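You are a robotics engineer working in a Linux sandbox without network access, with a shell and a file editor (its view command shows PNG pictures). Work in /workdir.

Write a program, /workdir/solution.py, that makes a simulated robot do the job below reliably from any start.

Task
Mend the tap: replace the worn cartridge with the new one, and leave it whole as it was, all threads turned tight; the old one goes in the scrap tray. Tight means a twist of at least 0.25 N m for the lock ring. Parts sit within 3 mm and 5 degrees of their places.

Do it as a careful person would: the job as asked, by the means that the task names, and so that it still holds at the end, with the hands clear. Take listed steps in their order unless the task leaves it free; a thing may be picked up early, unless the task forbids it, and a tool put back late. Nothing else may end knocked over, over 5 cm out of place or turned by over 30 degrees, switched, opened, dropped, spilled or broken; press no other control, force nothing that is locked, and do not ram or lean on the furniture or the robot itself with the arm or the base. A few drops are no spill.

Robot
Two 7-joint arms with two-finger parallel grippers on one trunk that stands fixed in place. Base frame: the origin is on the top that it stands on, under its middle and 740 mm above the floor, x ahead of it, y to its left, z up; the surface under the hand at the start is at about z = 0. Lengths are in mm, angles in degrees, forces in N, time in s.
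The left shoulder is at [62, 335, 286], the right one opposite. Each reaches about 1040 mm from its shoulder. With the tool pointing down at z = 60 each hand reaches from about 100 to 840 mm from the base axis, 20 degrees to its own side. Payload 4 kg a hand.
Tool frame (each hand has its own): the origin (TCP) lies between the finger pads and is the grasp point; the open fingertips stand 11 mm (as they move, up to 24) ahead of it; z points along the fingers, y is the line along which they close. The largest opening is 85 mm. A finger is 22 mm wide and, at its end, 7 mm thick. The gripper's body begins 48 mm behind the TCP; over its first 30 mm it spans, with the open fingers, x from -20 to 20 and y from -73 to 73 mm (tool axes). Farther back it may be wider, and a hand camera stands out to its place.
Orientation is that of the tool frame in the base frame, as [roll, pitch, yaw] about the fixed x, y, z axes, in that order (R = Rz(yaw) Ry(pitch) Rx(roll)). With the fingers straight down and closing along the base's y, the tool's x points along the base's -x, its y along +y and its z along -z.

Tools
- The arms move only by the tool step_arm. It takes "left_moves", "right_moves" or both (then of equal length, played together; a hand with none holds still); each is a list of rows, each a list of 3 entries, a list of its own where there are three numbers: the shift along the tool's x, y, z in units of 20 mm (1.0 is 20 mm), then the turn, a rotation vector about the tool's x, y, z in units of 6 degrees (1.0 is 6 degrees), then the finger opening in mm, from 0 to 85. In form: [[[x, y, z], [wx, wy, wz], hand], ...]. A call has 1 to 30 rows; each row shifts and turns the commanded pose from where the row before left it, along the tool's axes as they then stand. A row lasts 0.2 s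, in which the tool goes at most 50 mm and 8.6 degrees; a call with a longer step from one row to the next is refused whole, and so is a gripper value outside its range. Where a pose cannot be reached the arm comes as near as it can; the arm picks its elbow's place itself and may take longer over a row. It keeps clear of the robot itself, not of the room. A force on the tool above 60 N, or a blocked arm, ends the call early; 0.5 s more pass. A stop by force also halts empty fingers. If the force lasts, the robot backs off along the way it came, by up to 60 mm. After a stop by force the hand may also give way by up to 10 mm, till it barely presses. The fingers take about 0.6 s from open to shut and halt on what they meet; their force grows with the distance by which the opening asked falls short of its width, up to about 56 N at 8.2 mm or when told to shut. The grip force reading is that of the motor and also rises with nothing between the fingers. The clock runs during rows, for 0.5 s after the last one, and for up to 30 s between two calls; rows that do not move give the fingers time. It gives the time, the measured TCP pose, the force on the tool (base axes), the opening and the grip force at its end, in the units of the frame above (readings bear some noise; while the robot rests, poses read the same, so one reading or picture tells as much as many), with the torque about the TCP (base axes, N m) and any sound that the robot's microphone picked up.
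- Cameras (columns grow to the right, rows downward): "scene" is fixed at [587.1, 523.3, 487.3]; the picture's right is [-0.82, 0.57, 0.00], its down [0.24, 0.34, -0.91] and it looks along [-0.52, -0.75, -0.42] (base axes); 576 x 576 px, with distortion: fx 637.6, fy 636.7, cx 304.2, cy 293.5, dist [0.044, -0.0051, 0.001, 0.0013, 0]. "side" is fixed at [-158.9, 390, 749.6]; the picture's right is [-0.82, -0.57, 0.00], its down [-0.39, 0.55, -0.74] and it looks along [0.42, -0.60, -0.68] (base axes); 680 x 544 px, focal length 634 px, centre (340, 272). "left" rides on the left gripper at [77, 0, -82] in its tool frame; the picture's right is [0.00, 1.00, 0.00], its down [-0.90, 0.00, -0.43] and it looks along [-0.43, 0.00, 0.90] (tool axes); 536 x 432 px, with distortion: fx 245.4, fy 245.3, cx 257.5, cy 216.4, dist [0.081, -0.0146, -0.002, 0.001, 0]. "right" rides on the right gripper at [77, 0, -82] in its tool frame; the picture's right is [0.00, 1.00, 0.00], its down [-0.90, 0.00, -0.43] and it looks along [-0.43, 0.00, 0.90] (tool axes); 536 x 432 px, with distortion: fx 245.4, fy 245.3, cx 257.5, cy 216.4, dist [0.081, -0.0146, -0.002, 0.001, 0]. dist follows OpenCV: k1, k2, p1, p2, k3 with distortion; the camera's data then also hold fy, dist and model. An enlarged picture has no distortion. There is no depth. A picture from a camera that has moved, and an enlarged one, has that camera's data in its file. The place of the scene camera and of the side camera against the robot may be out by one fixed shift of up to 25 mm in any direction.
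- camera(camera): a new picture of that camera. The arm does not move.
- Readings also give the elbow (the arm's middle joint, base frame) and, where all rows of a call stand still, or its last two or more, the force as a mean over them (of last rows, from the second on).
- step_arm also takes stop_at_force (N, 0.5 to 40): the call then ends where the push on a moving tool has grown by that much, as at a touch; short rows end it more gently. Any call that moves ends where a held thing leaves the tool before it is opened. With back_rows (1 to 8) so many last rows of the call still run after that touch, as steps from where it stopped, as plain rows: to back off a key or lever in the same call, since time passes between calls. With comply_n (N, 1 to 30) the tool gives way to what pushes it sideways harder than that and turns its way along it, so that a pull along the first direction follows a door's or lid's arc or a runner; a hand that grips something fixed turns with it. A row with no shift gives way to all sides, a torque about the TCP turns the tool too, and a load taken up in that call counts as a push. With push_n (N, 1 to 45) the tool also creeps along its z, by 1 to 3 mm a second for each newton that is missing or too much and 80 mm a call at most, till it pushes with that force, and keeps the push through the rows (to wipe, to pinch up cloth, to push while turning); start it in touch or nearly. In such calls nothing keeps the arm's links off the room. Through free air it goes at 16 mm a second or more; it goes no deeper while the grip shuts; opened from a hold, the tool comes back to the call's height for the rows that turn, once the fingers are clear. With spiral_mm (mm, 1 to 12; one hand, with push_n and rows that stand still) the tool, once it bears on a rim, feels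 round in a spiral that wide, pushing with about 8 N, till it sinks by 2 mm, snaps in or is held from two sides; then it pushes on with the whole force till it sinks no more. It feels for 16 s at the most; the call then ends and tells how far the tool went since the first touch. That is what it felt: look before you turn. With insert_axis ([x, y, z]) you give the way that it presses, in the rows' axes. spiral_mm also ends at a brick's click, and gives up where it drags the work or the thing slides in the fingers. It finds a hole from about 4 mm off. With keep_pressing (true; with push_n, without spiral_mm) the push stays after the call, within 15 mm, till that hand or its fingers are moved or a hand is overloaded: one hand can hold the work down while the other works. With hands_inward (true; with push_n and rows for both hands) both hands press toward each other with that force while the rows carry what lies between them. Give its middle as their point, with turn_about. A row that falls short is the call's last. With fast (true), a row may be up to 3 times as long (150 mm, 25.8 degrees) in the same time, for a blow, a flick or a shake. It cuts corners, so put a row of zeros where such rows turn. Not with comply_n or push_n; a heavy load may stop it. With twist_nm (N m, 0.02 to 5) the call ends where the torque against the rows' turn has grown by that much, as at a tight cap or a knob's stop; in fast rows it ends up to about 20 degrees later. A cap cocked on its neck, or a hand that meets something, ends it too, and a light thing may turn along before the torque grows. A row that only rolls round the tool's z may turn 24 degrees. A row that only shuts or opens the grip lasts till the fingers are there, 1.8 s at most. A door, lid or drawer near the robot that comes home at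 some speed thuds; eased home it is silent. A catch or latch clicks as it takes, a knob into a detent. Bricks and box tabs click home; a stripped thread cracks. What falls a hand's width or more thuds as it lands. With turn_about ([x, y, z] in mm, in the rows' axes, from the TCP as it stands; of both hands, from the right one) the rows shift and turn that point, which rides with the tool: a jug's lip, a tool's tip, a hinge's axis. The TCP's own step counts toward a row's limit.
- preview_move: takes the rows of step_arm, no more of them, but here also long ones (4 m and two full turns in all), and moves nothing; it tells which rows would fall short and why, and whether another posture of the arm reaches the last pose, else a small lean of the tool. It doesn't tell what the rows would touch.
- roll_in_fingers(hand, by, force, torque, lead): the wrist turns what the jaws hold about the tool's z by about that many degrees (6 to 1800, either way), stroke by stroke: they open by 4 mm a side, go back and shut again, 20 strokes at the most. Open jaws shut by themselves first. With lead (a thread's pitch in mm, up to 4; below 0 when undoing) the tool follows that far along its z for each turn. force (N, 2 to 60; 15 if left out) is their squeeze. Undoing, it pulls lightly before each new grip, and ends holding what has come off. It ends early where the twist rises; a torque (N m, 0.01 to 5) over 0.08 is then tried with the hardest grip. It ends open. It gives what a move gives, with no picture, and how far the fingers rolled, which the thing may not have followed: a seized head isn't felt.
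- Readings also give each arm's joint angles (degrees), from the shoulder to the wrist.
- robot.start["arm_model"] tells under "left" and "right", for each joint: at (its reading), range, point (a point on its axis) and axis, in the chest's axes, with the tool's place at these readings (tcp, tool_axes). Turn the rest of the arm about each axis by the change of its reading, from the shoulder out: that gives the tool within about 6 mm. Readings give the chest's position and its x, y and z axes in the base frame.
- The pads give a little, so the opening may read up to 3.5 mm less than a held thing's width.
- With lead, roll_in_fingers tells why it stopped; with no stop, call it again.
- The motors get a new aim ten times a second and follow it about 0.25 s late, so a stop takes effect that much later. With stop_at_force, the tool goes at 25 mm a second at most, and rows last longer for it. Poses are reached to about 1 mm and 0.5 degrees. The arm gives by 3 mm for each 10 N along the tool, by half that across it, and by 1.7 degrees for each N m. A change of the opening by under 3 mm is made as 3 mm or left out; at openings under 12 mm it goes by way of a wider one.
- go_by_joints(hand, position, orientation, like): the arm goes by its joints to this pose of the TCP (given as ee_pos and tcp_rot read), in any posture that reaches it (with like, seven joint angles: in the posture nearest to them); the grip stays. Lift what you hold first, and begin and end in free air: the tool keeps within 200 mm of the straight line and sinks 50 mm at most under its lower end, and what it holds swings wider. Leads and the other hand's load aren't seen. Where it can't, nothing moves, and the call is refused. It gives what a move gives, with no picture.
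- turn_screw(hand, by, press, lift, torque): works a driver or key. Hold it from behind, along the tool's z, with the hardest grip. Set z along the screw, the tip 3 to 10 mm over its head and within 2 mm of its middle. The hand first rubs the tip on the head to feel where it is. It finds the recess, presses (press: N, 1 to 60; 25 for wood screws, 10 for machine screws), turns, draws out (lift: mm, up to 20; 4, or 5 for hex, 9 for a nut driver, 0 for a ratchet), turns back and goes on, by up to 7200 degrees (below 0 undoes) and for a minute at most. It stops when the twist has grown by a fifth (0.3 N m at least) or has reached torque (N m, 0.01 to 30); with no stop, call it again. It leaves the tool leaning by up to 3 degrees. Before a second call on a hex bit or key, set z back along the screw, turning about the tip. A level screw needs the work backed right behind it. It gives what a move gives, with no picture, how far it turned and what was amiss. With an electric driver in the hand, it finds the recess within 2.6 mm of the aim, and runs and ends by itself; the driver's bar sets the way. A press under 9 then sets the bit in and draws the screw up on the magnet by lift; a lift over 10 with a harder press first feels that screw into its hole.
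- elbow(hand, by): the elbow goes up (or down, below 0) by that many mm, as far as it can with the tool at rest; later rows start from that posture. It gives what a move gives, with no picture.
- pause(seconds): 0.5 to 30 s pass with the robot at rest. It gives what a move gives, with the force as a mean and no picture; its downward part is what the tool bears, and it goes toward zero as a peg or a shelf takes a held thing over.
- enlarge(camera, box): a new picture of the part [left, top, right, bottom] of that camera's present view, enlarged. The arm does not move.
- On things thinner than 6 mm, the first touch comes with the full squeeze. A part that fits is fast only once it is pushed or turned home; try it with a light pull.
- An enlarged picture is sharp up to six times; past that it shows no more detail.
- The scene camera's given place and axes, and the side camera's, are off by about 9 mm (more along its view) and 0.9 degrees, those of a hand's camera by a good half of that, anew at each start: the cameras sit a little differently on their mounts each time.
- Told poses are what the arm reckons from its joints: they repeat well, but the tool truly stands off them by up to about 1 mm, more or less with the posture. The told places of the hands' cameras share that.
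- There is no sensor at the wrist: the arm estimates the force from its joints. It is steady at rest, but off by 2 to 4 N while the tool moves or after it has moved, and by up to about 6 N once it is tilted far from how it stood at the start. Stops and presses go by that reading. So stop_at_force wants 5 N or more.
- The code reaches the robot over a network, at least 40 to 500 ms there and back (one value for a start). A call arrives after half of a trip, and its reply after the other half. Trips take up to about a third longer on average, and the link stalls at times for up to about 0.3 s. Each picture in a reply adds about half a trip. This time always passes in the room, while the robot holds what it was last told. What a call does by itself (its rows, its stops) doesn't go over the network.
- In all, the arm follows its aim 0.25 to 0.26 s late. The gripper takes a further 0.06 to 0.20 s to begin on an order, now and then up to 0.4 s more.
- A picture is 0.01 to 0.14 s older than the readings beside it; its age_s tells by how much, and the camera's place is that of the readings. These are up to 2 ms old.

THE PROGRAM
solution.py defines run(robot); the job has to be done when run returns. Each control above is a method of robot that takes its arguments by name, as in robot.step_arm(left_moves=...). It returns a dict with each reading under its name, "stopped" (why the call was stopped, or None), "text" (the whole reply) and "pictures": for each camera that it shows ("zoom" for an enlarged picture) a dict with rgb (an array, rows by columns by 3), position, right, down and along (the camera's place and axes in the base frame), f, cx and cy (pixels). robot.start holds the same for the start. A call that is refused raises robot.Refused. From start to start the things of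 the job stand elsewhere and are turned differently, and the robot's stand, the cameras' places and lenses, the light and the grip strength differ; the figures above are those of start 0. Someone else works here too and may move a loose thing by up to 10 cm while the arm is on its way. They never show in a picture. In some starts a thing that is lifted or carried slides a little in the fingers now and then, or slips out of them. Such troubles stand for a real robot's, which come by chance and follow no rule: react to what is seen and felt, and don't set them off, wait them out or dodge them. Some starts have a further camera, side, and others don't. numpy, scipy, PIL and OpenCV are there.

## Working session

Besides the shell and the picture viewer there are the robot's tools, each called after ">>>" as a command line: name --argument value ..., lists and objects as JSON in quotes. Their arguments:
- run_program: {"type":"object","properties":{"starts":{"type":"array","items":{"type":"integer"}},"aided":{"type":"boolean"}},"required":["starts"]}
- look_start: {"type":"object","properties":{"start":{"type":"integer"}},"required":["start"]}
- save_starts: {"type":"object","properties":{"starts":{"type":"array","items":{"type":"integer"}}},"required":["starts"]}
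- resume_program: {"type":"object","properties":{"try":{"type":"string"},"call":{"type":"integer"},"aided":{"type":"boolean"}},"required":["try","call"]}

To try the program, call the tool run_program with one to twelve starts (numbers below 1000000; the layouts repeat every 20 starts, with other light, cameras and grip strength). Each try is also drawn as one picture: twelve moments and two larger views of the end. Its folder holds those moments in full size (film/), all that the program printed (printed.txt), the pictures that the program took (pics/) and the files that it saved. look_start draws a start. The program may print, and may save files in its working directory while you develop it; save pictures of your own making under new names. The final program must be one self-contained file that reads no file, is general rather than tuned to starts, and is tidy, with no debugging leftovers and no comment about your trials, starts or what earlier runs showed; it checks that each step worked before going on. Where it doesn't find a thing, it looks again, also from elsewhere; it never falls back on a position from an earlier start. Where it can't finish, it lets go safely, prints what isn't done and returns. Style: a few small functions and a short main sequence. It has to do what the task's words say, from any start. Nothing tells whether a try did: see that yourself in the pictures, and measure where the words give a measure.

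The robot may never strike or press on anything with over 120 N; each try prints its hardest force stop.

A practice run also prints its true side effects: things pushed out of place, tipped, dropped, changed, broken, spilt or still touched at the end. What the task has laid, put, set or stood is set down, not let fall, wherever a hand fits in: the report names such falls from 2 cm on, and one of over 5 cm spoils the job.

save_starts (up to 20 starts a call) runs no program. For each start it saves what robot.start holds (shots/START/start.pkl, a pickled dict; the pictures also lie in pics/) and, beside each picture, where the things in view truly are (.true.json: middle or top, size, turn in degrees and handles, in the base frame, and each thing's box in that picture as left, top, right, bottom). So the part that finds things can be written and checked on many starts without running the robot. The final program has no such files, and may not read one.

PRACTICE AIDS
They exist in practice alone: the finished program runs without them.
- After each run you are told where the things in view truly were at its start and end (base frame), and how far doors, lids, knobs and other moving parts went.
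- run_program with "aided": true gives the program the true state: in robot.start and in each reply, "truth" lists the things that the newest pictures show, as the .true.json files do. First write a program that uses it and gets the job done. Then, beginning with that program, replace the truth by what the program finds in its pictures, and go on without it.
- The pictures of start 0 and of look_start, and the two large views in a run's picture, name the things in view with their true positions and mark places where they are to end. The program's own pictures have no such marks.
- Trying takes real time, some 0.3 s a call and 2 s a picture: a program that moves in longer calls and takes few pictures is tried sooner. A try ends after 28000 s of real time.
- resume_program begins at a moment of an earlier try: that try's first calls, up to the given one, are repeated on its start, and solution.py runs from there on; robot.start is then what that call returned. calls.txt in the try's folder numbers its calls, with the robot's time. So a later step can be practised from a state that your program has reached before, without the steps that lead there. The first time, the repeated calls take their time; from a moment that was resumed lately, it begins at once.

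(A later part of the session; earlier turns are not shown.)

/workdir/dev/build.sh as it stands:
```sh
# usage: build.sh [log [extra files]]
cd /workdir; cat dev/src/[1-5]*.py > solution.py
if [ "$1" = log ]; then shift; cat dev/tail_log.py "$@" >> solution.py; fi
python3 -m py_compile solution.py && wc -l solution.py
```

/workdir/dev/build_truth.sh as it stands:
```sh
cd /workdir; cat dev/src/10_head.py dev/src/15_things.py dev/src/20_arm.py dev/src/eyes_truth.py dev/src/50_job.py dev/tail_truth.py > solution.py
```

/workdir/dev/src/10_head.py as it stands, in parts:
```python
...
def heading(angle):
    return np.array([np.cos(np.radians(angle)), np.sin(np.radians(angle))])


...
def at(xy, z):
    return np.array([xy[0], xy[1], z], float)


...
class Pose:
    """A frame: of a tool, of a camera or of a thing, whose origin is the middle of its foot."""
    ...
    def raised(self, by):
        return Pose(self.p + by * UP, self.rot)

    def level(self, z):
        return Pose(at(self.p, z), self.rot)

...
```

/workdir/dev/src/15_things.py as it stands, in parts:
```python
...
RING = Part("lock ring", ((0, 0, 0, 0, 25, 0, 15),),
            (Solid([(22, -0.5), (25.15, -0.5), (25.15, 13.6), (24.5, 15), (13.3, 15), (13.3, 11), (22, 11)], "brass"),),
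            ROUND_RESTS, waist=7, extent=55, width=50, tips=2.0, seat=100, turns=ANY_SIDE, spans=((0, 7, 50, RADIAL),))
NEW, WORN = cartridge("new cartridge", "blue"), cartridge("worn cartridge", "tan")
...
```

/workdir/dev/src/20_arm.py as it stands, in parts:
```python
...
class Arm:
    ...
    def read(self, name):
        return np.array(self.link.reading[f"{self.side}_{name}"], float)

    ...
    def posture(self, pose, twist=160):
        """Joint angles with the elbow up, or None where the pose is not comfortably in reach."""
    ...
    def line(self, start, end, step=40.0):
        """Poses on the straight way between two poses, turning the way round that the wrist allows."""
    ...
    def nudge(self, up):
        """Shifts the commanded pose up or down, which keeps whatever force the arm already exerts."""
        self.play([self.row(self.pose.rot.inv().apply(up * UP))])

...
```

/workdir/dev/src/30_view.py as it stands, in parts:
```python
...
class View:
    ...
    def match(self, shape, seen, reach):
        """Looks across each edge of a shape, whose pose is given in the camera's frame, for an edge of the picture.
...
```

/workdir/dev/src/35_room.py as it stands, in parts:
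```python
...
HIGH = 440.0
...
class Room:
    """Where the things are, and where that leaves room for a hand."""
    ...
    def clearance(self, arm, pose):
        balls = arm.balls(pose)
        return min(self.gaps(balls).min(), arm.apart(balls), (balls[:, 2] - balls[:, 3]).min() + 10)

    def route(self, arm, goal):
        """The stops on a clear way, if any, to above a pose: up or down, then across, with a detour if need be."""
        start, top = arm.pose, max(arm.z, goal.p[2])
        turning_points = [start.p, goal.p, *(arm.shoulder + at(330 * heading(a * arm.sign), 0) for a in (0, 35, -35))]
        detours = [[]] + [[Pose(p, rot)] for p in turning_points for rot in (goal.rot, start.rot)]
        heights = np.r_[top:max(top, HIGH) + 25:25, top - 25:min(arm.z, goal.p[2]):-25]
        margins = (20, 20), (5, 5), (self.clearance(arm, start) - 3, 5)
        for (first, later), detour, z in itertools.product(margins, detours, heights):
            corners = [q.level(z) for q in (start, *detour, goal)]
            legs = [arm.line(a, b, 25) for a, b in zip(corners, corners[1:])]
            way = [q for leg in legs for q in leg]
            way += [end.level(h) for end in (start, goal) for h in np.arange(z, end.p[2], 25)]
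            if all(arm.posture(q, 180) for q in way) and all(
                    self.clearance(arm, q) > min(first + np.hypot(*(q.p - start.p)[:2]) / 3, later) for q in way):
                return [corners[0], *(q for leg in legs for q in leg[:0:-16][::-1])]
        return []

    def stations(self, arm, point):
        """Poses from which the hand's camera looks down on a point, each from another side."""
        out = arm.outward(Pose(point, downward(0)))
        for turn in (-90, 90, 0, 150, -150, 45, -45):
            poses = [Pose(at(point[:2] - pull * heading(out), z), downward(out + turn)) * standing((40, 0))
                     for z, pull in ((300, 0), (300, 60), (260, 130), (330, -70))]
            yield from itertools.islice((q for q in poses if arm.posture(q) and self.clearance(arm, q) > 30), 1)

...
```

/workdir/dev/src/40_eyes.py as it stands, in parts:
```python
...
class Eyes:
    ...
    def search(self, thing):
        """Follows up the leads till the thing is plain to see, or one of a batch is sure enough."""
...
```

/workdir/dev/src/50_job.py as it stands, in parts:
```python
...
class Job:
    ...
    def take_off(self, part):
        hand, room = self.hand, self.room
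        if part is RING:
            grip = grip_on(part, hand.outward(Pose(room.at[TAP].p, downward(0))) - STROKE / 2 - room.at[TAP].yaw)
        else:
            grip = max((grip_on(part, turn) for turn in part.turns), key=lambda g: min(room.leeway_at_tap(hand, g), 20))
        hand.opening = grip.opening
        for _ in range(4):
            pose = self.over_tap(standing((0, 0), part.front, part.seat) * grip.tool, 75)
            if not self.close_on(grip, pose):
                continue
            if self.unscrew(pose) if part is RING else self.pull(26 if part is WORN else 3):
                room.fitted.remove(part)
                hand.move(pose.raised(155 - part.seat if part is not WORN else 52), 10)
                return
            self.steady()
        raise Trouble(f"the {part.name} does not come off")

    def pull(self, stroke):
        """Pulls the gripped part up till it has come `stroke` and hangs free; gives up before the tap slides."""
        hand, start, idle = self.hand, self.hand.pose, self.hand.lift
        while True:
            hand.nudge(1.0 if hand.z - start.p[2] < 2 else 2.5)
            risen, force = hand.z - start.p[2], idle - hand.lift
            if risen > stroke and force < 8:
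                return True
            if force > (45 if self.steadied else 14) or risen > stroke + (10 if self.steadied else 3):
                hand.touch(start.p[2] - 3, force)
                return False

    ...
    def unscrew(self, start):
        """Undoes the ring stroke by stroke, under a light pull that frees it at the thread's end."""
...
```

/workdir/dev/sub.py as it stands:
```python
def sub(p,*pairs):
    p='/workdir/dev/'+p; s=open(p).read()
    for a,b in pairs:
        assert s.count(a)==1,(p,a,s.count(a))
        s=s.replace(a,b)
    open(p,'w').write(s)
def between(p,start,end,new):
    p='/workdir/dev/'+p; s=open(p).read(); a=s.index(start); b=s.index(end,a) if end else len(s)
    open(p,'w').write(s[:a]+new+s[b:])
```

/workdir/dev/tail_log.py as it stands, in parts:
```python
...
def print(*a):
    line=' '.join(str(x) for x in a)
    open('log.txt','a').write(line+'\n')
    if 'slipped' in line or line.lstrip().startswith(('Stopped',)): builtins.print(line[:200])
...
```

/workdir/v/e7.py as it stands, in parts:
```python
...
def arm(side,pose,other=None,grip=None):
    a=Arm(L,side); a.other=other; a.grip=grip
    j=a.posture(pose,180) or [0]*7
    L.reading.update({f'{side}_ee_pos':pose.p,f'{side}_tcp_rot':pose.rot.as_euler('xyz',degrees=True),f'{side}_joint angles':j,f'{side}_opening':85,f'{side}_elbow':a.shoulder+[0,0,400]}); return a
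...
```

View /workdir/runs/049_start290/film.png

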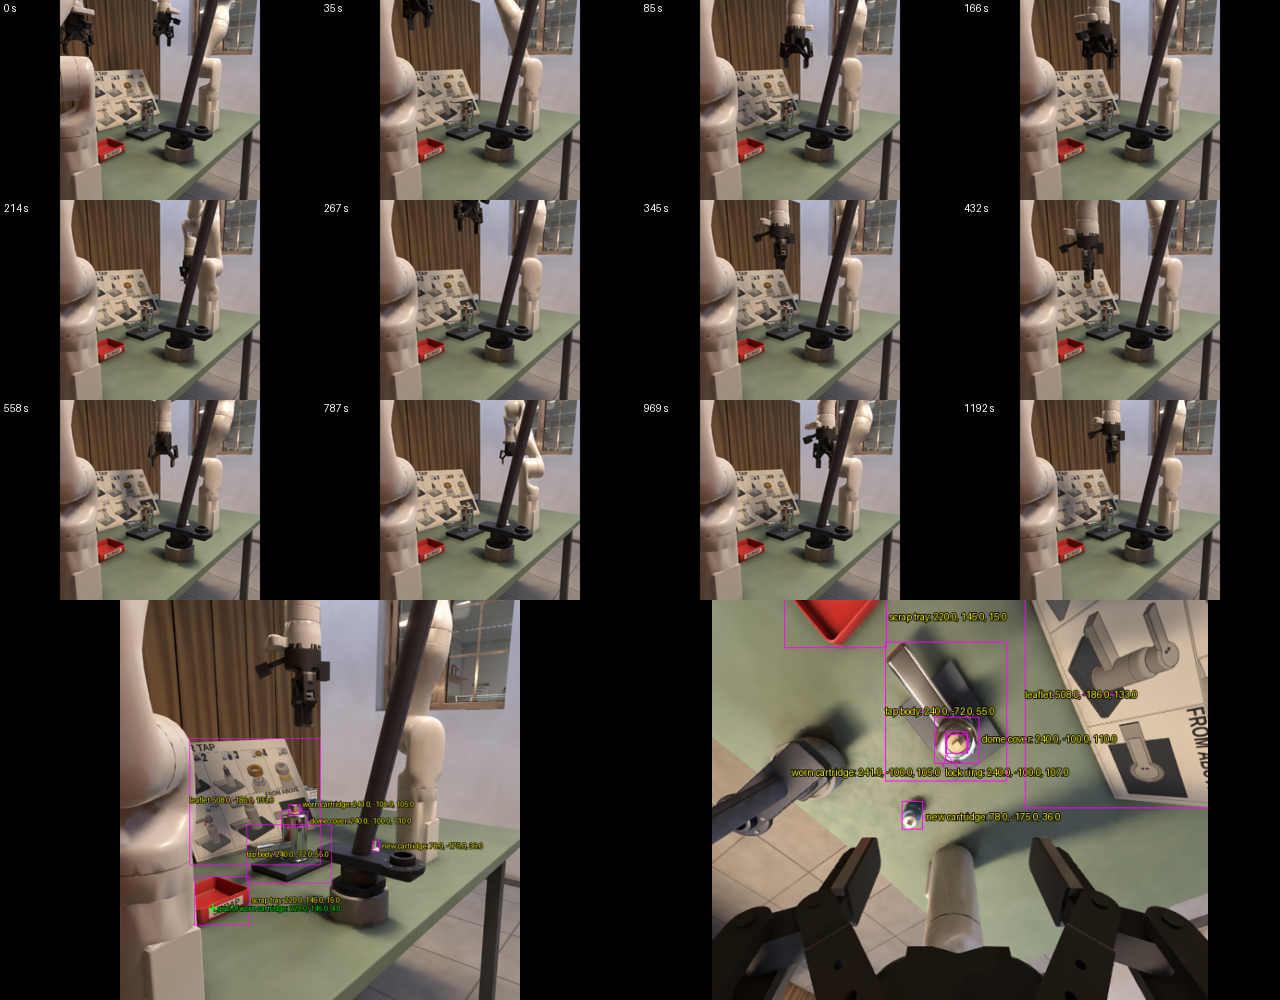

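```bash
cd /workdir && python3 - <<'EOF'
import json,glob,re,numpy as np
TN={'lever':'tap lever','dome':'dome cover','lock ring':'lock ring','new cartridge':'new cartridge','worn cartridge':'worn cartridge'}
rows=[]
for d in sorted(glob.glob('runs/0[234]*_start*')):
    try: L=open(d+'/log.txt').read().split('\n')
    except Exception: continue
    for i,l in enumerate(L):
        m=re.match(r'the (.*) slipped out',l)
        if not m: continue
        name=m.group(1)
        prev=[x for x in L[max(0,i-5):i] if '!!' in x and 'left the tool' in x]
        if not prev: continue
        p=np.array(re.search(r'\[([^\]]*)\]',prev[-1]).group(1).split(),float)
        sw=any('swing' in x and x.split()[1]==prev[-1].split()[1] for x in L[max(0,i-5):i])
        end=None
        for x in L[i:i+40]:
            if x.startswith(('pick_up','shove','take_off','fit','park','withdraw')): break
            mm=re.search(r'inspect '+name+r'.*TRUE \[([^\]]*)\]',x)
            if mm: end=np.array(mm.group(1).split(','),float); continue
            mm=re.search(r'inspect '+name+r' at \[[^\]]*\] \S+ \S+ \[([^\]]*)\] err \[([^\]]*)\]',x)
            if mm: end=np.array(mm.group(1).split(),float)[:3]-np.array(mm.group(2).split(),float)[:3]
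        if end is None: continue
        rows.append((p[2],name,p,end,sw,d[5:]))
for z,name,p,end,sw,d in sorted(rows,key=lambda r:r[0]): print(f'{d:14s}{name:15s} hand {p.round()} end {end.round()} dist {np.linalg.norm((end-p)[:2]):.0f}','SWING' if sw else '')
EOF
sed -n 70,80p runs/049_start290/calls.txt; sed -n '/^park/p' runs/049_start290/log.txt
```

```text
039_start255  dome            hand [ 500. -400.   53.] end [ 501. -400.    0.] dist 1 
033_start203  dome            hand [ 260. -120.   54.] end [ 252. -118.    0.] dist 8 
033_start208  lever           hand [ 380. -441.   55.] end [ 380. -443.    0.] dist 2 
039_start255  lever           hand [ 380. -400.   55.] end [ 373. -403.    0.] dist 7 
025_start122  dome            hand [ 320. -441.   64.] end [ 298. -344.   12.] dist 99 
029_start11   lever           hand [ 328. -259.  102.] end [ 399. -307.   19.] dist 86 
049_start284  new cartridge   hand [ 389. -211.  112.] end [ 393. -213.    0.] dist 5 
049_start289  new cartridge   hand [ 214. -230.  113.] end [ 209. -230.    0.] dist 5 
039_start248  new cartridge   hand [ 258. -313.  114.] end [ 254. -310.    0.] dist 5 
037_start227  new cartridge   hand [ 174. -267.  114.] end [ 164. -269.    0.] dist 11 
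037_start227  new cartridge   hand [ 173. -266.  114.] end [ 163. -268.    0.] dist 10 
039_start256  new cartridge   hand [ 126. -236.  115.] end [ 121. -243.    0.] dist 9 
037_start227  new cartridge   hand [ 172. -265.  124.] end [ 162. -269.    0.] dist 11 
037_start202  new cartridge   hand [  15. -176.  132.] end [ -11. -132.   17.] dist 51 
037_start230  lock ring       hand [ 179. -580.  155.] end [ 180. -581.    0.] dist 1 
028_start7    lever           hand [ 363. -359.  162.] end [ 477. -322.   12.] dist 120 
037_start212  lever           hand [ 241. -540.  203.] end [ 182. -542.   12.] dist 59 
039_start245  lock ring       hand [ 238. -151.  204.] end [ 237. -152.  106.] dist 2 
049_start290  lever           hand [ 280. -518.  219.] end [ 727. -497. -728.] dist 447 SWING
039_start248  dome            hand [ 259. -326.  222.] end [ 280. -500.  201.] dist 175 
029_start5    lever           hand [ 478. -395.  401.] end [ 390. -707.   12.] dist 325 SWING
70 206.1 s step_arm
71 206.9 s step_arm
72 208.3 s step_arm
73 209.3 s step_arm
74 210.2 s step_arm
75 213.6 s step_arm
76 216.1 s go_by_joints
77 217.9 s step_arm
78 219.0 s step_arm
79 221.0 s step_arm
80 221.8 s step_arm
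park 208.3 call 72
```

```bash
cd /workdir && python3 - <<'EOF'
import sys; sys.path.insert(0,'dev')
from sub import *
between('src/35_room.py','    def route(self, arm, goal):','    def stations(','''    def route(self, arm, goal):
        """The stops on a clear way, if any, to above a pose: a slope that keeps a load low, else up and across."""
        start, top = arm.pose, max(arm.z, goal.p[2])
        turning_points = [start.p, goal.p, *(arm.shoulder + at(330 * heading(a * arm.sign), 0) for a in (0, 35, -35))]
        detours = [[]] + [[Pose(p, rot)] for p in turning_points for rot in (goal.rot, start.rot)]
        heights = np.r_[top:max(top, HIGH) + 25:25, top - 25:min(arm.z, goal.p[2]):-25]
        slopes = [[start.raised(a), goal.raised(b)] for a, b in ((25, 0), (25, 25), (50, 25), (50, 50)) if arm.grip]
        levels = [[q.level(z) for q in (start, *detour, goal)] for detour in detours for z in heights]
        margins = (20, 20), (5, 5), (self.clearance(arm, start) - 3, 5)
        for (first, later), corners in itertools.product(margins, slopes + levels):
            legs = [arm.line(a, b, 25) for a, b in zip(corners, corners[1:])]
            way = [q for leg in legs for q in leg]
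            way += [end.level(h) for end, i in ((start, 0), (goal, -1)) for h in np.arange(corners[i].p[2], end.p[2], 25)]
            if all(arm.posture(q, 180) for q in way) and all(
                    self.clearance(arm, q) > min(first + np.hypot(*(q.p - start.p)[:2]) / 3, later) for q in way):
                return [corners[0], *(q for leg in legs for q in leg[:0:-16][::-1])]
        return []

''')
sub('src/35_room.py',('''            way += [end.level(h) for end, i in ((start, 0), (goal, -1)) for h in np.arange(corners[i].p[2], end.p[2], 25)]
''','''            way += [q.level(z) for q, i in ((start, 0), (goal, -1)) for z in np.arange(corners[i].p[2], q.p[2], 25)]
'''))
sub('src/50_job.py',
('''            if self.unscrew(pose) if part is RING else self.pull(26 if part is WORN else 3):
''','''            if self.unscrew(pose) if part is RING else self.pull(part):
'''),
('''    def pull(self, stroke):
        """Pulls the gripped part up till it has come `stroke` and hangs free; gives up before the tap slides."""
        hand, start, idle = self.hand, self.hand.pose, self.hand.lift
''','''    def pull(self, part):
        """Pulls the gripped part up till it hangs free; gives up before the tap comes along."""
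        hand, start, idle = self.hand, self.hand.pose, self.hand.lift
        stroke, limit = (26, 21) if part is WORN else (3, 14)
'''),
('(45 if self.steadied else 14)','(45 if self.steadied else limit)'))
EOF
awk 'length>120' dev/src/*.py; cat v/e7.py
```

```text
import sys; sys.path.insert(0,'/workdir/dev')
from vis import *
seed=int(sys.argv[1]); N=int(sys.argv[2]); rng=np.random.default_rng(seed)
class L: reading={}
def arm(side,pose,other=None,grip=None):
    a=Arm(L,side); a.other=other; a.grip=grip
    j=a.posture(pose,180) or [0]*7
    L.reading.update({f'{side}_ee_pos':pose.p,f'{side}_tcp_rot':pose.rot.as_euler('xyz',degrees=True),f'{side}_joint angles':j,f'{side}_opening':85,f'{side}_elbow':a.shoulder+[0,0,400]}); return a
left=arm('left',REST['left'])
logs=[json.load(open(r+'/log.json')) for r in sorted(glob.glob('/workdir/runs/03[37]_*'))]
def go(room,a,goal,notes):
    if not room.route(a,goal):
        notes.append('viaREST'); g,o=a.grip,a.opening; a=arm('right',REST['right'],left,g); a.opening=o
        if not room.route(a,goal): raise Trouble('no route')
    b=arm('right',goal,left,a.grip); b.opening=a.opening; return b
for k in range(N):
    log=logs[rng.integers(len(logs))]; cands=[l for l in log if l['load'] and 'new cartridge' in l['at'] or l['load']=='new cartridge' or l['load'] and 'worn cartridge' in l['at']]
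    cands=[l for l in cands if l["load"]==os.environ.get("ONLY",l["load"])]
    l=cands[rng.integers(len(cands))]; part=PARTS[l['load']]
    room=Room(); room.at.update({PARTS[n]:twist(np.array(v)) for n,v in l['at'].items() if n in PARTS}); room.fitted=[PARTS[n] for n in l['fitted'] if n!=part.name]; room.at.pop(part,None); room.at[WALLS]=standing(room.at[TAP].p)
    while True:
        rot=part.rests[rng.integers(len(part.rests))] if part not in(DOME,RING) else part.rests[rng.integers(3)]
        place=part.resting(np.array(l['p'][:2])+rng.normal(0,70,2),spin(rng.uniform(0,360))*rot)
        pts=np.vstack([s.moved(place).edges[::8,0] for s in part.shape])
        if room.gaps(np.c_[pts,np.zeros(len(pts))]).min()>0.5 and room.gaps(np.c_[pts,np.zeros(len(pts))]).min()<float(os.environ.get('NEAR',999)): break
    if len(sys.argv)>3 and str(k+1) not in sys.argv[3:]: continue
    first=place; notes=[]; t0=time.time(); a=arm('right',REST['right'],left); out='TOO MANY'
    near=min(((round(gaps(np.c_[pts,np.zeros(len(pts))],t,q).min()),t.name) for t,q in room.things().items()))
    try:
        for stage in range(7):
            room.at[part]=place; st=list(room.stations(a,part.middle(place)))
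            if len(st)<2: raise Trouble(f'{len(st)} stations')
            a=go(room,a,st[1],notes)
            g=room.grasp(a,part,place)
            if g is None:
                b,e=room.shove(a,part); a.opening=0; a=go(room,a,b.backed(75),notes); d=(e.p-b.p)/np.linalg.norm(e.p-b.p); notes.append(f'SHOVE{bearing(d):.0f}'); a=arm('right',e.backed(70),left)
                place=Pose(place.p+70*d,place.rot); continue
            p=place*g.tool; a.opening=g.opening; notes.append(f'[t{tilt_of(place.rot):.0f} w{g.width} l{180-tilt_of(p.rot):.0f} lw{room.leeway(a,p,g.opening,[part]):.0f}]')
            a=go(room,a,p.backed(75),notes); del room.at[part]; a=arm('right',p,left,g); up=room.way_up(a); a=arm('right',up.raised(25),left,g)
            if np.linalg.norm(up.p-p.p)>7: notes.append(f'out{np.linalg.norm(up.p-p.p):.0f}')
            if part is WORN and g.width==10: a=go(room,a,(room.in_tray(a)*g.tool).raised(75),notes); out='ok'; break
            if g.direct and part is not WORN: a=go(room,a,(room.seat(part)*g.tool).raised(100),notes) if part is not RING else a; out='ok'; break
            if len(sys.argv)>3: r=righted(g)
            new=room.spot(a,lambda b:True); q=new*g.tool; a=go(room,a,q.raised(45),notes)
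            a=arm('right',q.backed(75),left); a.opening=g.opening
            if tilt_of(new.rot)>part.recovers: place=part.resting(part.middle(new)[:2],min((spin(y)*r for r in part.rests[::1] for y in (0,7)),key=lambda r:(r.inv()*new.rot).magnitude() if part not in(DOME,RING) else np.linalg.norm(r.apply(UP)-new.rot.apply(UP))))
            else: place=standing(new.p,yaw_and_tilt(new.rot*downward(0))[0])
    except Trouble as e:
        out="FAIL "+str(e)
        if a.grip and "free" in out:
            g=a.grip; r=righted(g); q=levelled(part.resting(np.zeros(2),r))*g.tool; print("  righted",tilt_of(r),"lean",180-tilt_of(q.rot),"slant",slant_of(q.rot),"camera z",q.rot.apply([1,0,0])[2],"over",over_table(hand_balls(q,g.opening)),over_table(hand_balls(q,85)),"tool",g.tool.p,g.tool.rot.as_euler("xyz",degrees=True))
    print(out,part.name,part.middle(first).round(),'near',near,*notes,room.at[TAP].p.round(),f'{time.time()-t0:.0f}s',flush=True)
```

```bash
cd /workdir && export OMP_NUM_THREADS=1 OPENBLAS_NUM_THREADS=1 && python3 - <<'EOF'
import sys; sys.path.insert(0,'dev')
from sub import *
sub('src/35_room.py',('''[[start.raised(a), goal.raised(b)] for a, b in ((25, 0), (25, 25), (50, 25), (50, 50)) if arm.grip]''','''[[start.raised(by), goal.raised(by)] for by in (25, 50) if arm.grip]'''))
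EOF
cat > dev/tail_pull.py <<'EOF'

_pull=Job.pull
def pull(self,part):
    hand=self.hand; idle=hand.lift; fs=[]; nudge=hand.nudge
    def n(up): nudge(up); fs.append(round(idle-hand.lift))
    hand.nudge=n
    try: r=_pull(self,part)
    finally: del hand.nudge
    print('   PULL',part.name,'steadied',self.steadied,r,fs); return r
Job.pull=pull
_route=Room.route
def route(self,arm,goal):
    r=_route(self,arm,goal)
    if arm.grip: print('   ROUTE',arm.grip.part.name,round(arm.z),[round(q.p[2]) for q in r],round(goal.p[2]))
    return r
Room.route=route
EOF
(timeout 500 python3 v/e7.py 71 25 > v/o71.txt &  timeout 500 python3 v/e7.py 72 25 > v/o72.txt; wait); cat v/o71.txt v/o72.txt | cut -c1-150 | awk '{print $1}' | sort | uniq -c; grep -hv "^ok" v/o7[12].txt | cut -c1-200; bash dev/build.sh log dev/tail_pull.py
```

```text
      1 FAIL
     49 ok
FAIL the fingers cannot get at the new cartridge new cartridge [111.   3.  20.] near (5, 'tap') [191. -50.   0.] 3s
1655 solution.py
```

>>> run_program --starts '[280,281,282,285,287,291,292,297,299,270]' --aided true

```text
start 280: the program ran to its end; ended at 959 s after 479 calls; force stops 0; side effects: none; picture: runs/050_start280/film.png
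truly, at the start (base frame, mm): new cartridge middle [117.0, -151.0, 36.0], turned 156.0 degrees; dome cover middle [240.0, -100.0, 110.0], turned -90.0 degrees; tap lever middle [240.0, -66.0, 144.0], turned -90.0 degrees; faucet scrap top [220.0, 145.0, 4.0], turned -90.0 degrees; leaflet middle [512.0, -49.0, 133.0], turned -84.0 degrees; tap body middle [240.0, -72.0, 55.0], turned -90.0 degrees; small enamel tin middle [650.0, -620.0, 36.0], turned -77.0 degrees
truly, at the end (base frame, mm): new cartridge middle [241.0, -100.0, 105.0], turned -91.0 degrees; dome cover middle [240.0, -101.0, 110.0], turned -1.0 degrees; tap lever middle [240.0, -67.0, 144.0], turned -91.0 degrees; worn cartridge middle [219.0, 145.0, 40.0], turned 0.0 degrees; faucet scrap top [220.0, 145.0, 4.0], turned -90.0 degrees; tap body middle [240.0, -73.0, 55.0], turned -90.0 degrees; leaflet middle [512.0, -49.0, 133.0], turned -84.0 degrees; scrap tray middle [220.0, 145.0, 15.0], turned -90.0 degrees
the dome slipped out of the fingers

start 281: the program ran to its end; ended at 964 s after 450 calls; force stops 0; side effects: none; picture: runs/050_start281/film.png
truly, at the start (base frame, mm): new cartridge middle [140.0, -98.0, 36.0], turned 89.0 degrees; dome cover middle [290.0, 50.0, 110.0], turned -90.0 degrees; tap lever middle [290.0, 84.0, 144.0], turned -90.0 degrees; faucet scrap top [270.0, 295.0, 4.0], turned -90.0 degrees; leaflet middle [513.0, 62.0, 133.0], turned -93.0 degrees; tap body middle [290.0, 78.0, 55.0], turned -90.0 degrees; scrap tray middle [270.0, 295.0, 15.0], turned -90.0 degrees
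truly, at the end (base frame, mm): new cartridge middle [292.0, 50.0, 106.0], turned -90.0 degrees; lock ring middle [290.0, 50.0, 107.0], turned -155.0 degrees; dome cover middle [290.0, 50.0, 110.0], turned -90.0 degrees; tap lever middle [289.0, 83.0, 144.0], turned -89.0 degrees; worn cartridge middle [270.0, 297.0, 40.0], turned 0.0 degrees; faucet scrap top [270.0, 295.0, 4.0], turned -90.0 degrees; tap body middle [290.0, 78.0, 55.0], turned -90.0 degrees; leaflet middle [513.0, 62.0, 133.0], turned -93.0 degrees; scrap tray middle [270.0, 295.0, 15.0], turned -90.0 degrees

start 282: the program ran to its end; ended at 872 s after 475 calls; force stops 0; side effects: none; picture: runs/050_start282/film.png
truly, at the start (base frame, mm): new cartridge middle [7.0, -183.0, 36.0], turned -43.0 degrees; dome cover middle [190.0, -50.0, 110.0], turned -90.0 degrees; tap lever middle [190.0, -16.0, 144.0], turned -90.0 degrees; faucet scrap top [170.0, 195.0, 4.0], turned -90.0 degrees; leaflet middle [487.0, -97.0, 133.0], turned -78.0 degrees; tap body middle [190.0, -22.0, 55.0], turned -90.0 degrees; scrap tray middle [170.0, 195.0, 15.0], turned -90.0 degrees
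truly, at the end (base frame, mm): new cartridge middle [192.0, -50.0, 105.0], turned -90.0 degrees; dome cover middle [190.0, -50.0, 110.0], turned -90.0 degrees; tap lever middle [191.0, -17.0, 144.0], turned -92.0 degrees; worn cartridge middle [167.0, 195.0, 40.0], turned 90.0 degrees; faucet scrap top [170.0, 195.0, 4.0], turned -90.0 degrees; tap body middle [190.0, -22.0, 55.0], turned -90.0 degrees; leaflet middle [487.0, -97.0, 133.0], turned -78.0 degrees; scrap tray middle [170.0, 195.0, 15.0], turned -90.0 degrees

start 285: the program ran to its end; ended at 835 s after 441 calls; force stops 0; side effects: none; picture: runs/050_start285/film.png
truly, at the start (base frame, mm): new cartridge middle [250.0, -394.0, 36.0], turned -110.0 degrees; dome cover middle [240.0, -150.0, 110.0], turned -90.0 degrees; tap lever middle [240.0, -116.0, 144.0], turned -90.0 degrees; faucet scrap top [220.0, 95.0, 4.0], turned -90.0 degrees; leaflet middle [521.0, -97.0, 133.0], turned -96.0 degrees; tap body middle [240.0, -122.0, 55.0], turned -90.0 degrees
truly, at the end (base frame, mm): new cartridge middle [241.0, -151.0, 106.0], turned -91.0 degrees; lock ring middle [240.0, -151.0, 107.0], turned -26.0 degrees; dome cover middle [240.0, -151.0, 110.0], turned -1.0 degrees; tap lever middle [238.0, -117.0, 144.0], turned -88.0 degrees; worn cartridge middle [219.0, 97.0, 40.0], turned 0.0 degrees; faucet scrap top [220.0, 95.0, 4.0], turned -90.0 degrees; tap body middle [240.0, -122.0, 55.0], turned -90.0 degrees; leaflet middle [521.0, -97.0, 133.0], turned -96.0 degrees; scrap tray middle [220.0, 95.0, 15.0], turned -90.0 degrees
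the dome slipped out of the fingers
the new cartridge slipped out of the fingers

start 287: the program ran to its end; ended at 806 s after 399 calls; force stops 0; side effects: none; picture: runs/050_start287/film.png
truly, at the start (base frame, mm): new cartridge middle [165.0, -271.0, 36.0], turned -163.0 degrees; dome cover middle [290.0, -150.0, 110.0], turned -90.0 degrees; tap lever middle [290.0, -116.0, 144.0], turned -90.0 degrees; faucet scrap top [270.0, 95.0, 4.0], turned -90.0 degrees; leaflet middle [561.0, -145.0, 133.0], turned -81.0 degrees; tap body middle [290.0, -122.0, 55.0], turned -90.0 degrees; scrap tray middle [270.0, 95.0, 15.0], turned -90.0 degrees
truly, at the end (base frame, mm): new cartridge middle [291.0, -150.0, 105.0], turned -91.0 degrees; dome cover middle [290.0, -150.0, 110.0], turned -91.0 degrees; tap lever middle [289.0, -117.0, 144.0], turned -88.0 degrees; worn cartridge middle [271.0, 96.0, 40.0], turned 0.0 degrees; faucet scrap top [270.0, 95.0, 4.0], turned -90.0 degrees; tap body middle [290.0, -122.0, 55.0], turned -90.0 degrees; leaflet middle [561.0, -145.0, 133.0], turned -81.0 degrees; scrap tray middle [270.0, 95.0, 15.0], turned -90.0 degrees

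start 291: the program ran to its end; ended at 795 s after 437 calls; force stops 0; side effects: none; picture: runs/050_start291/film.png
truly, at the start (base frame, mm): new cartridge middle [258.0, -208.0, 36.0], turned 86.0 degrees; dome cover middle [240.0, 0.0, 110.0], turned -90.0 degrees; tap lever middle [240.0, 34.0, 144.0], turned -90.0 degrees; faucet scrap top [220.0, 245.0, 4.0], turned -90.0 degrees; leaflet middle [508.0, -85.0, 133.0], turned -85.0 degrees; tap body middle [240.0, 28.0, 55.0], turned -90.0 degrees; scrap tray middle [220.0, 245.0, 15.0], turned -90.0 degrees
truly, at the end (base frame, mm): new cartridge middle [241.0, 1.0, 105.0], turned -91.0 degrees; dome cover middle [240.0, 0.0, 110.0], turned -90.0 degrees; tap lever middle [241.0, 34.0, 144.0], turned -92.0 degrees; worn cartridge middle [219.0, 247.0, 40.0], turned -1.0 degrees; faucet scrap top [220.0, 245.0, 4.0], turned -90.0 degrees; tap body middle [240.0, 28.0, 55.0], turned -90.0 degrees; leaflet middle [508.0, -85.0, 133.0], turned -85.0 degrees; scrap tray middle [220.0, 245.0, 15.0], turned -90.0 degrees

start 292: the program ran to its end; ended at 877 s after 439 calls; force stops 0; side effects: none; picture: runs/050_start292/film.png
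truly, at the start (base frame, mm): new cartridge middle [75.0, -94.0, 36.0], turned 113.0 degrees; dome cover middle [190.0, -100.0, 110.0], turned -90.0 degrees; tap lever middle [190.0, -66.0, 144.0], turned -90.0 degrees; faucet scrap top [170.0, 145.0, 4.0], turned -90.0 degrees; leaflet middle [439.0, -207.0, 133.0], turned -77.0 degrees; small enamel tin middle [600.0, -620.0, 36.0], turned -77.0 degrees
truly, at the end (base frame, mm): new cartridge middle [189.0, -103.0, 105.0], turned -90.0 degrees; dome cover middle [188.0, -103.0, 110.0], turned -91.0 degrees; tap lever middle [187.0, -69.0, 144.0], turned -89.0 degrees; worn cartridge middle [169.0, 146.0, 40.0], turned 0.0 degrees; faucet scrap top [170.0, 145.0, 4.0], turned -90.0 degrees; tap body middle [188.0, -75.0, 55.0], turned -91.0 degrees; leaflet middle [439.0, -207.0, 133.0], turned -77.0 degrees; scrap tray middle [170.0, 145.0, 15.0], turned -90.0 degrees

start 297: the program ran to its end; ended at 1001 s after 514 calls; force stops 0; side effects: none; picture: runs/050_start297/film.png
truly, at the start (base frame, mm): new cartridge middle [231.0, -235.0, 36.0], turned 20.0 degrees; dome cover middle [290.0, -50.0, 110.0], turned -90.0 degrees; tap lever middle [290.0, -16.0, 144.0], turned -90.0 degrees; faucet scrap top [270.0, 195.0, 4.0], turned -90.0 degrees; leaflet middle [566.0, -26.0, 133.0], turned -89.0 degrees; scrap tray middle [270.0, 195.0, 15.0], turned -90.0 degrees; tap body middle [290.0, -22.0, 55.0], turned -90.0 degrees
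truly, at the end (base frame, mm): new cartridge middle [293.0, -51.0, 105.0], turned -89.0 degrees; lock ring middle [291.0, -51.0, 107.0], turned -121.0 degrees; dome cover middle [291.0, -51.0, 110.0], turned -89.0 degrees; tap lever middle [291.0, -17.0, 144.0], turned -90.0 degrees; worn cartridge middle [271.0, 197.0, 40.0], turned 0.0 degrees; faucet scrap top [270.0, 195.0, 4.0], turned -90.0 degrees; tap body middle [291.0, -23.0, 55.0], turned -89.0 degrees; leaflet middle [566.0, -26.0, 133.0], turned -89.0 degrees; scrap tray middle [270.0, 195.0, 15.0], turned -90.0 degrees

start 299: the program ran to its end; ended at 806 s after 422 calls; force stops 0; side effects: none; picture: runs/050_start299/film.png
truly, at the start (base frame, mm): new cartridge middle [83.0, -154.0, 36.0], turned 92.0 degrees; dome cover middle [190.0, -150.0, 110.0], turned -90.0 degrees; tap lever middle [190.0, -116.0, 144.0], turned -90.0 degrees; faucet scrap top [170.0, 95.0, 4.0], turned -90.0 degrees; leaflet middle [419.0, -16.0, 133.0], turned -84.0 degrees; small enamel tin middle [600.0, -670.0, 36.0], turned -77.0 degrees
truly, at the end (base frame, mm): new cartridge middle [190.0, -152.0, 105.0], turned -91.0 degrees; dome cover middle [189.0, -152.0, 110.0], turned -90.0 degrees; tap lever middle [189.0, -118.0, 144.0], turned -90.0 degrees; worn cartridge middle [170.0, 96.0, 40.0], turned 0.0 degrees; faucet scrap top [170.0, 95.0, 4.0], turned -90.0 degrees; tap body middle [189.0, -124.0, 55.0], turned -90.0 degrees; leaflet middle [419.0, -16.0, 133.0], turned -84.0 degrees; scrap tray middle [170.0, 95.0, 15.0], turned -90.0 degrees

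start 270: the program ran to its end; ended at 940 s after 428 calls; force stops 0; side effects: none; picture: runs/050_start270/film.png
truly, at the start (base frame, mm): new cartridge middle [78.0, -174.0, 36.0], turned 116.0 degrees; dome cover middle [240.0, -100.0, 110.0], turned -90.0 degrees; tap lever middle [240.0, -66.0, 144.0], turned -90.0 degrees; faucet scrap top [220.0, 145.0, 4.0], turned -90.0 degrees; leaflet middle [508.0, -186.0, 133.0], turned -93.0 degrees; tap body middle [240.0, -72.0, 55.0], turned -90.0 degrees
truly, at the end (base frame, mm): new cartridge middle [242.0, -100.0, 105.0], turned -90.0 degrees; lock ring middle [240.0, -100.0, 107.0], turned -28.0 degrees; dome cover middle [240.0, -100.0, 110.0], turned -90.0 degrees; tap lever middle [239.0, -66.0, 144.0], turned -88.0 degrees; worn cartridge middle [219.0, 147.0, 40.0], turned 0.0 degrees; faucet scrap top [220.0, 145.0, 4.0], turned -90.0 degrees; tap body middle [240.0, -72.0, 55.0], turned -90.0 degrees; leaflet middle [508.0, -186.0, 133.0], turned -93.0 degrees; scrap tray middle [220.0, 145.0, 15.0], turned -90.0 degrees
```

```bash
cd /workdir; grep -h ROUTE runs/050_start{280,292,270,297}/log.txt | cut -c1-90; echo; grep -hE "MOVED|!!" runs/050_*/log.txt | cut -c1-210 | head -40; echo; grep -E "PULL|measure_tap|^take_off|^fit" runs/050_start292/log.txt runs/050_start299/log.txt | cut -d: -f2- | cut -c1-130
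```

```text
   ROUTE lever 179 [204, 204] 68
   ROUTE dome 179 [229, 118] 68
   ROUTE lock ring 178 [228, 191, 118] 68
   ROUTE worn cartridge 199 [249, 209] 159
   ROUTE new cartridge 113 [163, 185, 305] 255
   ROUTE lock ring 53 [78, 88, 248] 223
   ROUTE dome 54 [78, 248] 223
   ROUTE dome 54 [79, 248] 223
   ROUTE lever 54 [104, 273] 223
   ROUTE lever 179 [204, 204, 204] 68
   ROUTE dome 178 [228, 198, 118] 68
   ROUTE lock ring 178 [303, 303, 303] 68
   ROUTE worn cartridge 203 [253, 209] 159
   ROUTE new cartridge 112 [162, 208, 299] 249
   ROUTE lock ring 54 [323, 323, 323] 223
   ROUTE dome 53 [78, 124, 248] 223
   ROUTE lever 54 [223, 223, 223] 223
   ROUTE lever 178 [203, 191, 93] 68
   ROUTE dome 178 [228, 206, 118] 68
   ROUTE lock ring 178 [203, 203, 203] 68
   ROUTE worn cartridge 202 [252, 209] 159
   ROUTE new cartridge 114 [139, 143, 207, 270] 245
   ROUTE lock ring 54 [223, 223, 223] 223
   ROUTE dome 54 [79, 112, 248] 223
   ROUTE lever 55 [80, 106, 248] 223
   ROUTE lever 179 [229, 203, 160, 118] 68
   ROUTE dome 178 [228, 118] 68
   ROUTE lock ring 179 [229, 192, 118] 68
   ROUTE worn cartridge 202 [252, 209] 159
   ROUTE new cartridge 113 [138, 154, 280] 255
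   ROUTE lock ring 54 [79, 106, 248] 223
   ROUTE dome 53 [78, 248] 223
   ROUTE lever 54 [79, 119, 184, 248] 223

   !! 765.7 [ 306.9 -305.3  134.9] ['stopped in row 4 (right hand): the held thing left the tool; the commanded pose is now the measured one']
   MOVED 530.5 lock ring [292.0, 49.0, 117.0] -18.0 -> [290.0, 50.0, 113.0] -20.0 0 hand [290.2  49.  132.1]
   MOVED 704.8 dome cover [319.0, -459.0, 12.0] -90.0 -> [319.0, -454.0, 12.0] -90.0 0 hand [ 320.2 -459.2   97.4]
   MOVED 708.6 dome cover [319.0, -454.0, 12.0] -90.0 -> [317.0, -365.0, 12.0] -91.0 0 hand [ 320.4 -456.9   22. ]
   !! 854.8 [189.8 -51.1 149.7] ['the right tool went since the first touch: [0.1, -0.4, -12.1]', 'stopped in row 3 (right hand): it sank and bears again, or is held from two sides; the commanded pose is now th
   !! 344.8 [ 258.9 -520.6   63. ] ['stopped in row 2 (right hand): the held thing left the tool; the commanded pose is now the measured one']
   !! 550.3 [ 252.2 -393.9  139. ] ['stopped in row 1 (right hand): the held thing left the tool; the commanded pose is now the measured one']
   !! 815.9 [ 239.2 -150.2  150.7] ['the right tool went since the first touch: [-0.7, -0.2, -5.1]', 'stopped in row 3 (right hand): it sank and bears again, or is held from two sides; the commanded pose is now
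   MOVED 510.9 lock ring [292.0, -52.0, 117.0] -19.0 -> [291.0, -51.0, 113.0] -11.0 0 hand [291.6 -50.4 130.9]
   !! 641.5 [290.2 -56.  163.8] ['the right tool went since the first touch: [-2.6, -2.3, -8.8]', 'stopped in row 3 (right hand): it sank and bears again, or is held from two sides; the commanded pose is now th
   MOVED 662.8 lock ring [439.0, -401.0, 8.0] 144.0 -> [517.0, -441.0, 8.0] 144.0 0 hand [ 440.6 -399.4   23.8]
   !! 808.4 [291.1 -49.8 128.7] ['the right tool went since the first touch: [-1.0, 0.0, -3.2]', 'stopped in row 3 (right hand): it sank and bears again, or is held from two sides; the commanded pose is now the
   !! 932.0 [291.6 -50.2 121.8] ['the right tool went since the first touch: [-0.4, 0.0, -14.5]', 'stopped in row 3 (right hand): it sank and bears again, or is held from two sides; the commanded pose is now th
   MOVED 724.4 tap lever [380.0, -366.0, 18.0] -89.0 -> [376.0, -370.0, 18.0] -87.0 0 hand [ 379.4 -399.5   97.1]
   MOVED 724.4 tap lever [376.0, -370.0, 18.0] -87.0 -> [356.0, -388.0, 18.0] -86.0 0 hand [ 379.4 -399.5   97.1]
   MOVED 726.5 tap lever [356.0, -388.0, 18.0] -86.0 -> [334.0, -407.0, 18.0] -84.0 0 hand [ 379.6 -399.4  300.8]

take_off 189.1 call 61 lever
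   measure_tap tap True 0.82 [ 189.2 -100.3    0.    89.9    0. ] err [-0.8 -0.3  0.  -0.1] cpu 1 pic 15
   PULL lever steadied False False [0, 2, 5, 8, 11, 13, 16]
   measure_tap tap True 0.82 [ 188.3 -101.2    0.    89.7    0. ] err [-0.7 -0.2  0.  -0.3] cpu 1 pic 17
   PULL lever steadied True True [0, 2, 5, 8, 11, 13, 16, 19, 22, 1]
take_off 318.0 call 137 dome
   measure_tap tap True 0.78 [ 188.1 -101.5    0.    89.5    0. ] err [-0.9 -0.5  0.  -0.5] cpu 0 pic 21
   PULL dome steadied False True [0, 3, 6, 9, 0]
take_off 359.0 call 164 lock ring
   measure_tap tap True 0.79 [ 188.2 -101.6    0.    89.5    0. ] err [-0.8 -0.6  0.  -0.5] cpu 0 pic 25
take_off 497.6 call 221 worn cartridge
   measure_tap tap True 0.75 [ 186.9 -103.1    0.    88.9    0. ] err [-0.6 -0.1  0.  -0.1] cpu 0 pic 29
   PULL worn cartridge steadied False True [3, 6, 9, 10, 13, 13, 13, 13, 13, 14, 8, 1, 1, 0]
fit 569.5 call 269
   measure_tap tap True 0.74 [ 186.7 -103.3    0.    88.9    0. ] err [-0.9 -0.3  0.  -0.1] cpu 0 pic 35
fit 622.0 call 299
   measure_tap tap True 0.73 [ 186.8 -103.     0.    89.     0. ] err [-0.7 -0.   0.  -0. ] cpu 0 pic 39
fit 777.5 call 371
   measure_tap tap True 0.8 [ 186.6 -103.4    0.    88.6    0. ] err [-0.9 -0.4  0.  -0.4] cpu 0 pic 43
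fit 836.0 call 411
   measure_tap tap True 0.73 [ 186.8 -103.5    0.    88.9    0. ] err [-0.8 -0.5  0.  -0.1] cpu 0 pic 47
take_off 191.6 call 69 lever
   measure_tap tap True 0.82 [ 189.2 -150.1    0.    90.2    0. ] err [-0.8 -0.1  0.   0.2] cpu 1 pic 16
   PULL lever steadied False True [0, 3, 6, 9, 13, 12, 3]
take_off 243.1 call 94 dome
   measure_tap tap True 0.8 [ 189.  -149.9    0.    90.     0. ] err [-1.   0.1  0.   0. ] cpu 0 pic 20
   PULL dome steadied False True [4, 7, 11, 1]
take_off 282.5 call 121 lock ring
   measure_tap tap True 0.81 [ 189.1 -150.2    0.    90.4    0. ] err [-0.9 -0.2  0.   0.4] cpu 0 pic 24
take_off 410.2 call 181 worn cartridge
   measure_tap tap True 0.62 [ 188.1 -151.8    0.    89.8    0. ] err [-0.9  0.2  0.  -0.2] cpu 0 pic 28
   PULL worn cartridge steadied False True [3, 6, 6, 6, 10, 11, 11, 11, 7, 8, 2, 2]
fit 462.6 call 223
fit 514.7 call 255
   measure_tap tap True 0.72 [ 187.8 -152.     0.    89.9    0. ] err [-1.2  0.   0.  -0.1] cpu 0 pic 39
fit 554.0 call 283
   measure_tap tap True 0.75 [ 188.  -152.2    0.    89.9    0. ] err [-1.  -0.2  0.  -0.1] cpu 0 pic 43
fit 687.1 call 345
   measure_tap tap True 0.79 [ 188.2 -152.5    0.    89.8    0. ] err [-0.8 -0.5  0.  -0.2] cpu 0 pic 47
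fit 773.7 call 394
   measure_tap tap True 0.72 [ 188.4 -152.2    0.    89.9    0. ] err [-0.6 -0.2  0.  -0.1] cpu 0 pic 55
```

```bash
cd /workdir && bash dev/build.sh && cp solution.py dev/old/final_candidate2.py && md5sum solution.py && diff dev/old/final_candidate1.py solution.py; grep -cE "truth|open\(|json|pickle" solution.py
```

```text
1555 solution.py
7061930618ddb660fc7b400f7c52924f  solution.py
4c4
< the tap down when a pull would lift it. Lengths are in mm, angles in degrees, forces in N.
---
> the tap down when a pull would shift it. Lengths are in mm, angles in degrees, forces in N.
932c932
<         """The stops on a clear way, if any, to above a pose: up or down, then across, with a detour if need be."""
---
>         """The stops on a clear way, if any, to above a pose: a slope that keeps a load low, else up and across."""
936a937,938
>         slopes = [[start.raised(by), goal.raised(by)] for by in (25, 50) if arm.grip]
>         levels = [[q.level(z) for q in (start, *detour, goal)] for detour in detours for z in heights]
938,939c940
<         for (first, later), detour, z in itertools.product(margins, detours, heights):
<             corners = [q.level(z) for q in (start, *detour, goal)]
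---
>         for (first, later), corners in itertools.product(margins, slopes + levels):
942c943
<             way += [end.level(h) for end in (start, goal) for h in np.arange(z, end.p[2], 25)]
---
>             way += [q.level(z) for q, i in ((start, 0), (goal, -1)) for z in np.arange(corners[i].p[2], q.p[2], 25)]
1245c1246
<             if self.unscrew(pose) if part is RING else self.pull(26 if part is WORN else 3):
---
>             if self.unscrew(pose) if part is RING else self.pull(part):
1252,1253c1253,1254
<     def pull(self, stroke):
<         """Pulls the gripped part up till it has come `stroke` and hangs free; gives up before the tap lifts."""
---
>     def pull(self, part):
>         """Pulls the gripped part up till it hangs free; gives up before the tap comes along."""
1254a1256
>         stroke, limit = (26, 21) if part is WORN else (3, 14)
1260c1262
<             if force > (45 if self.steadied else 21) or risen > stroke + (10 if self.steadied else 3):
---
>             if force > (45 if self.steadied else limit) or risen > stroke + (10 if self.steadied else 3):
0
```

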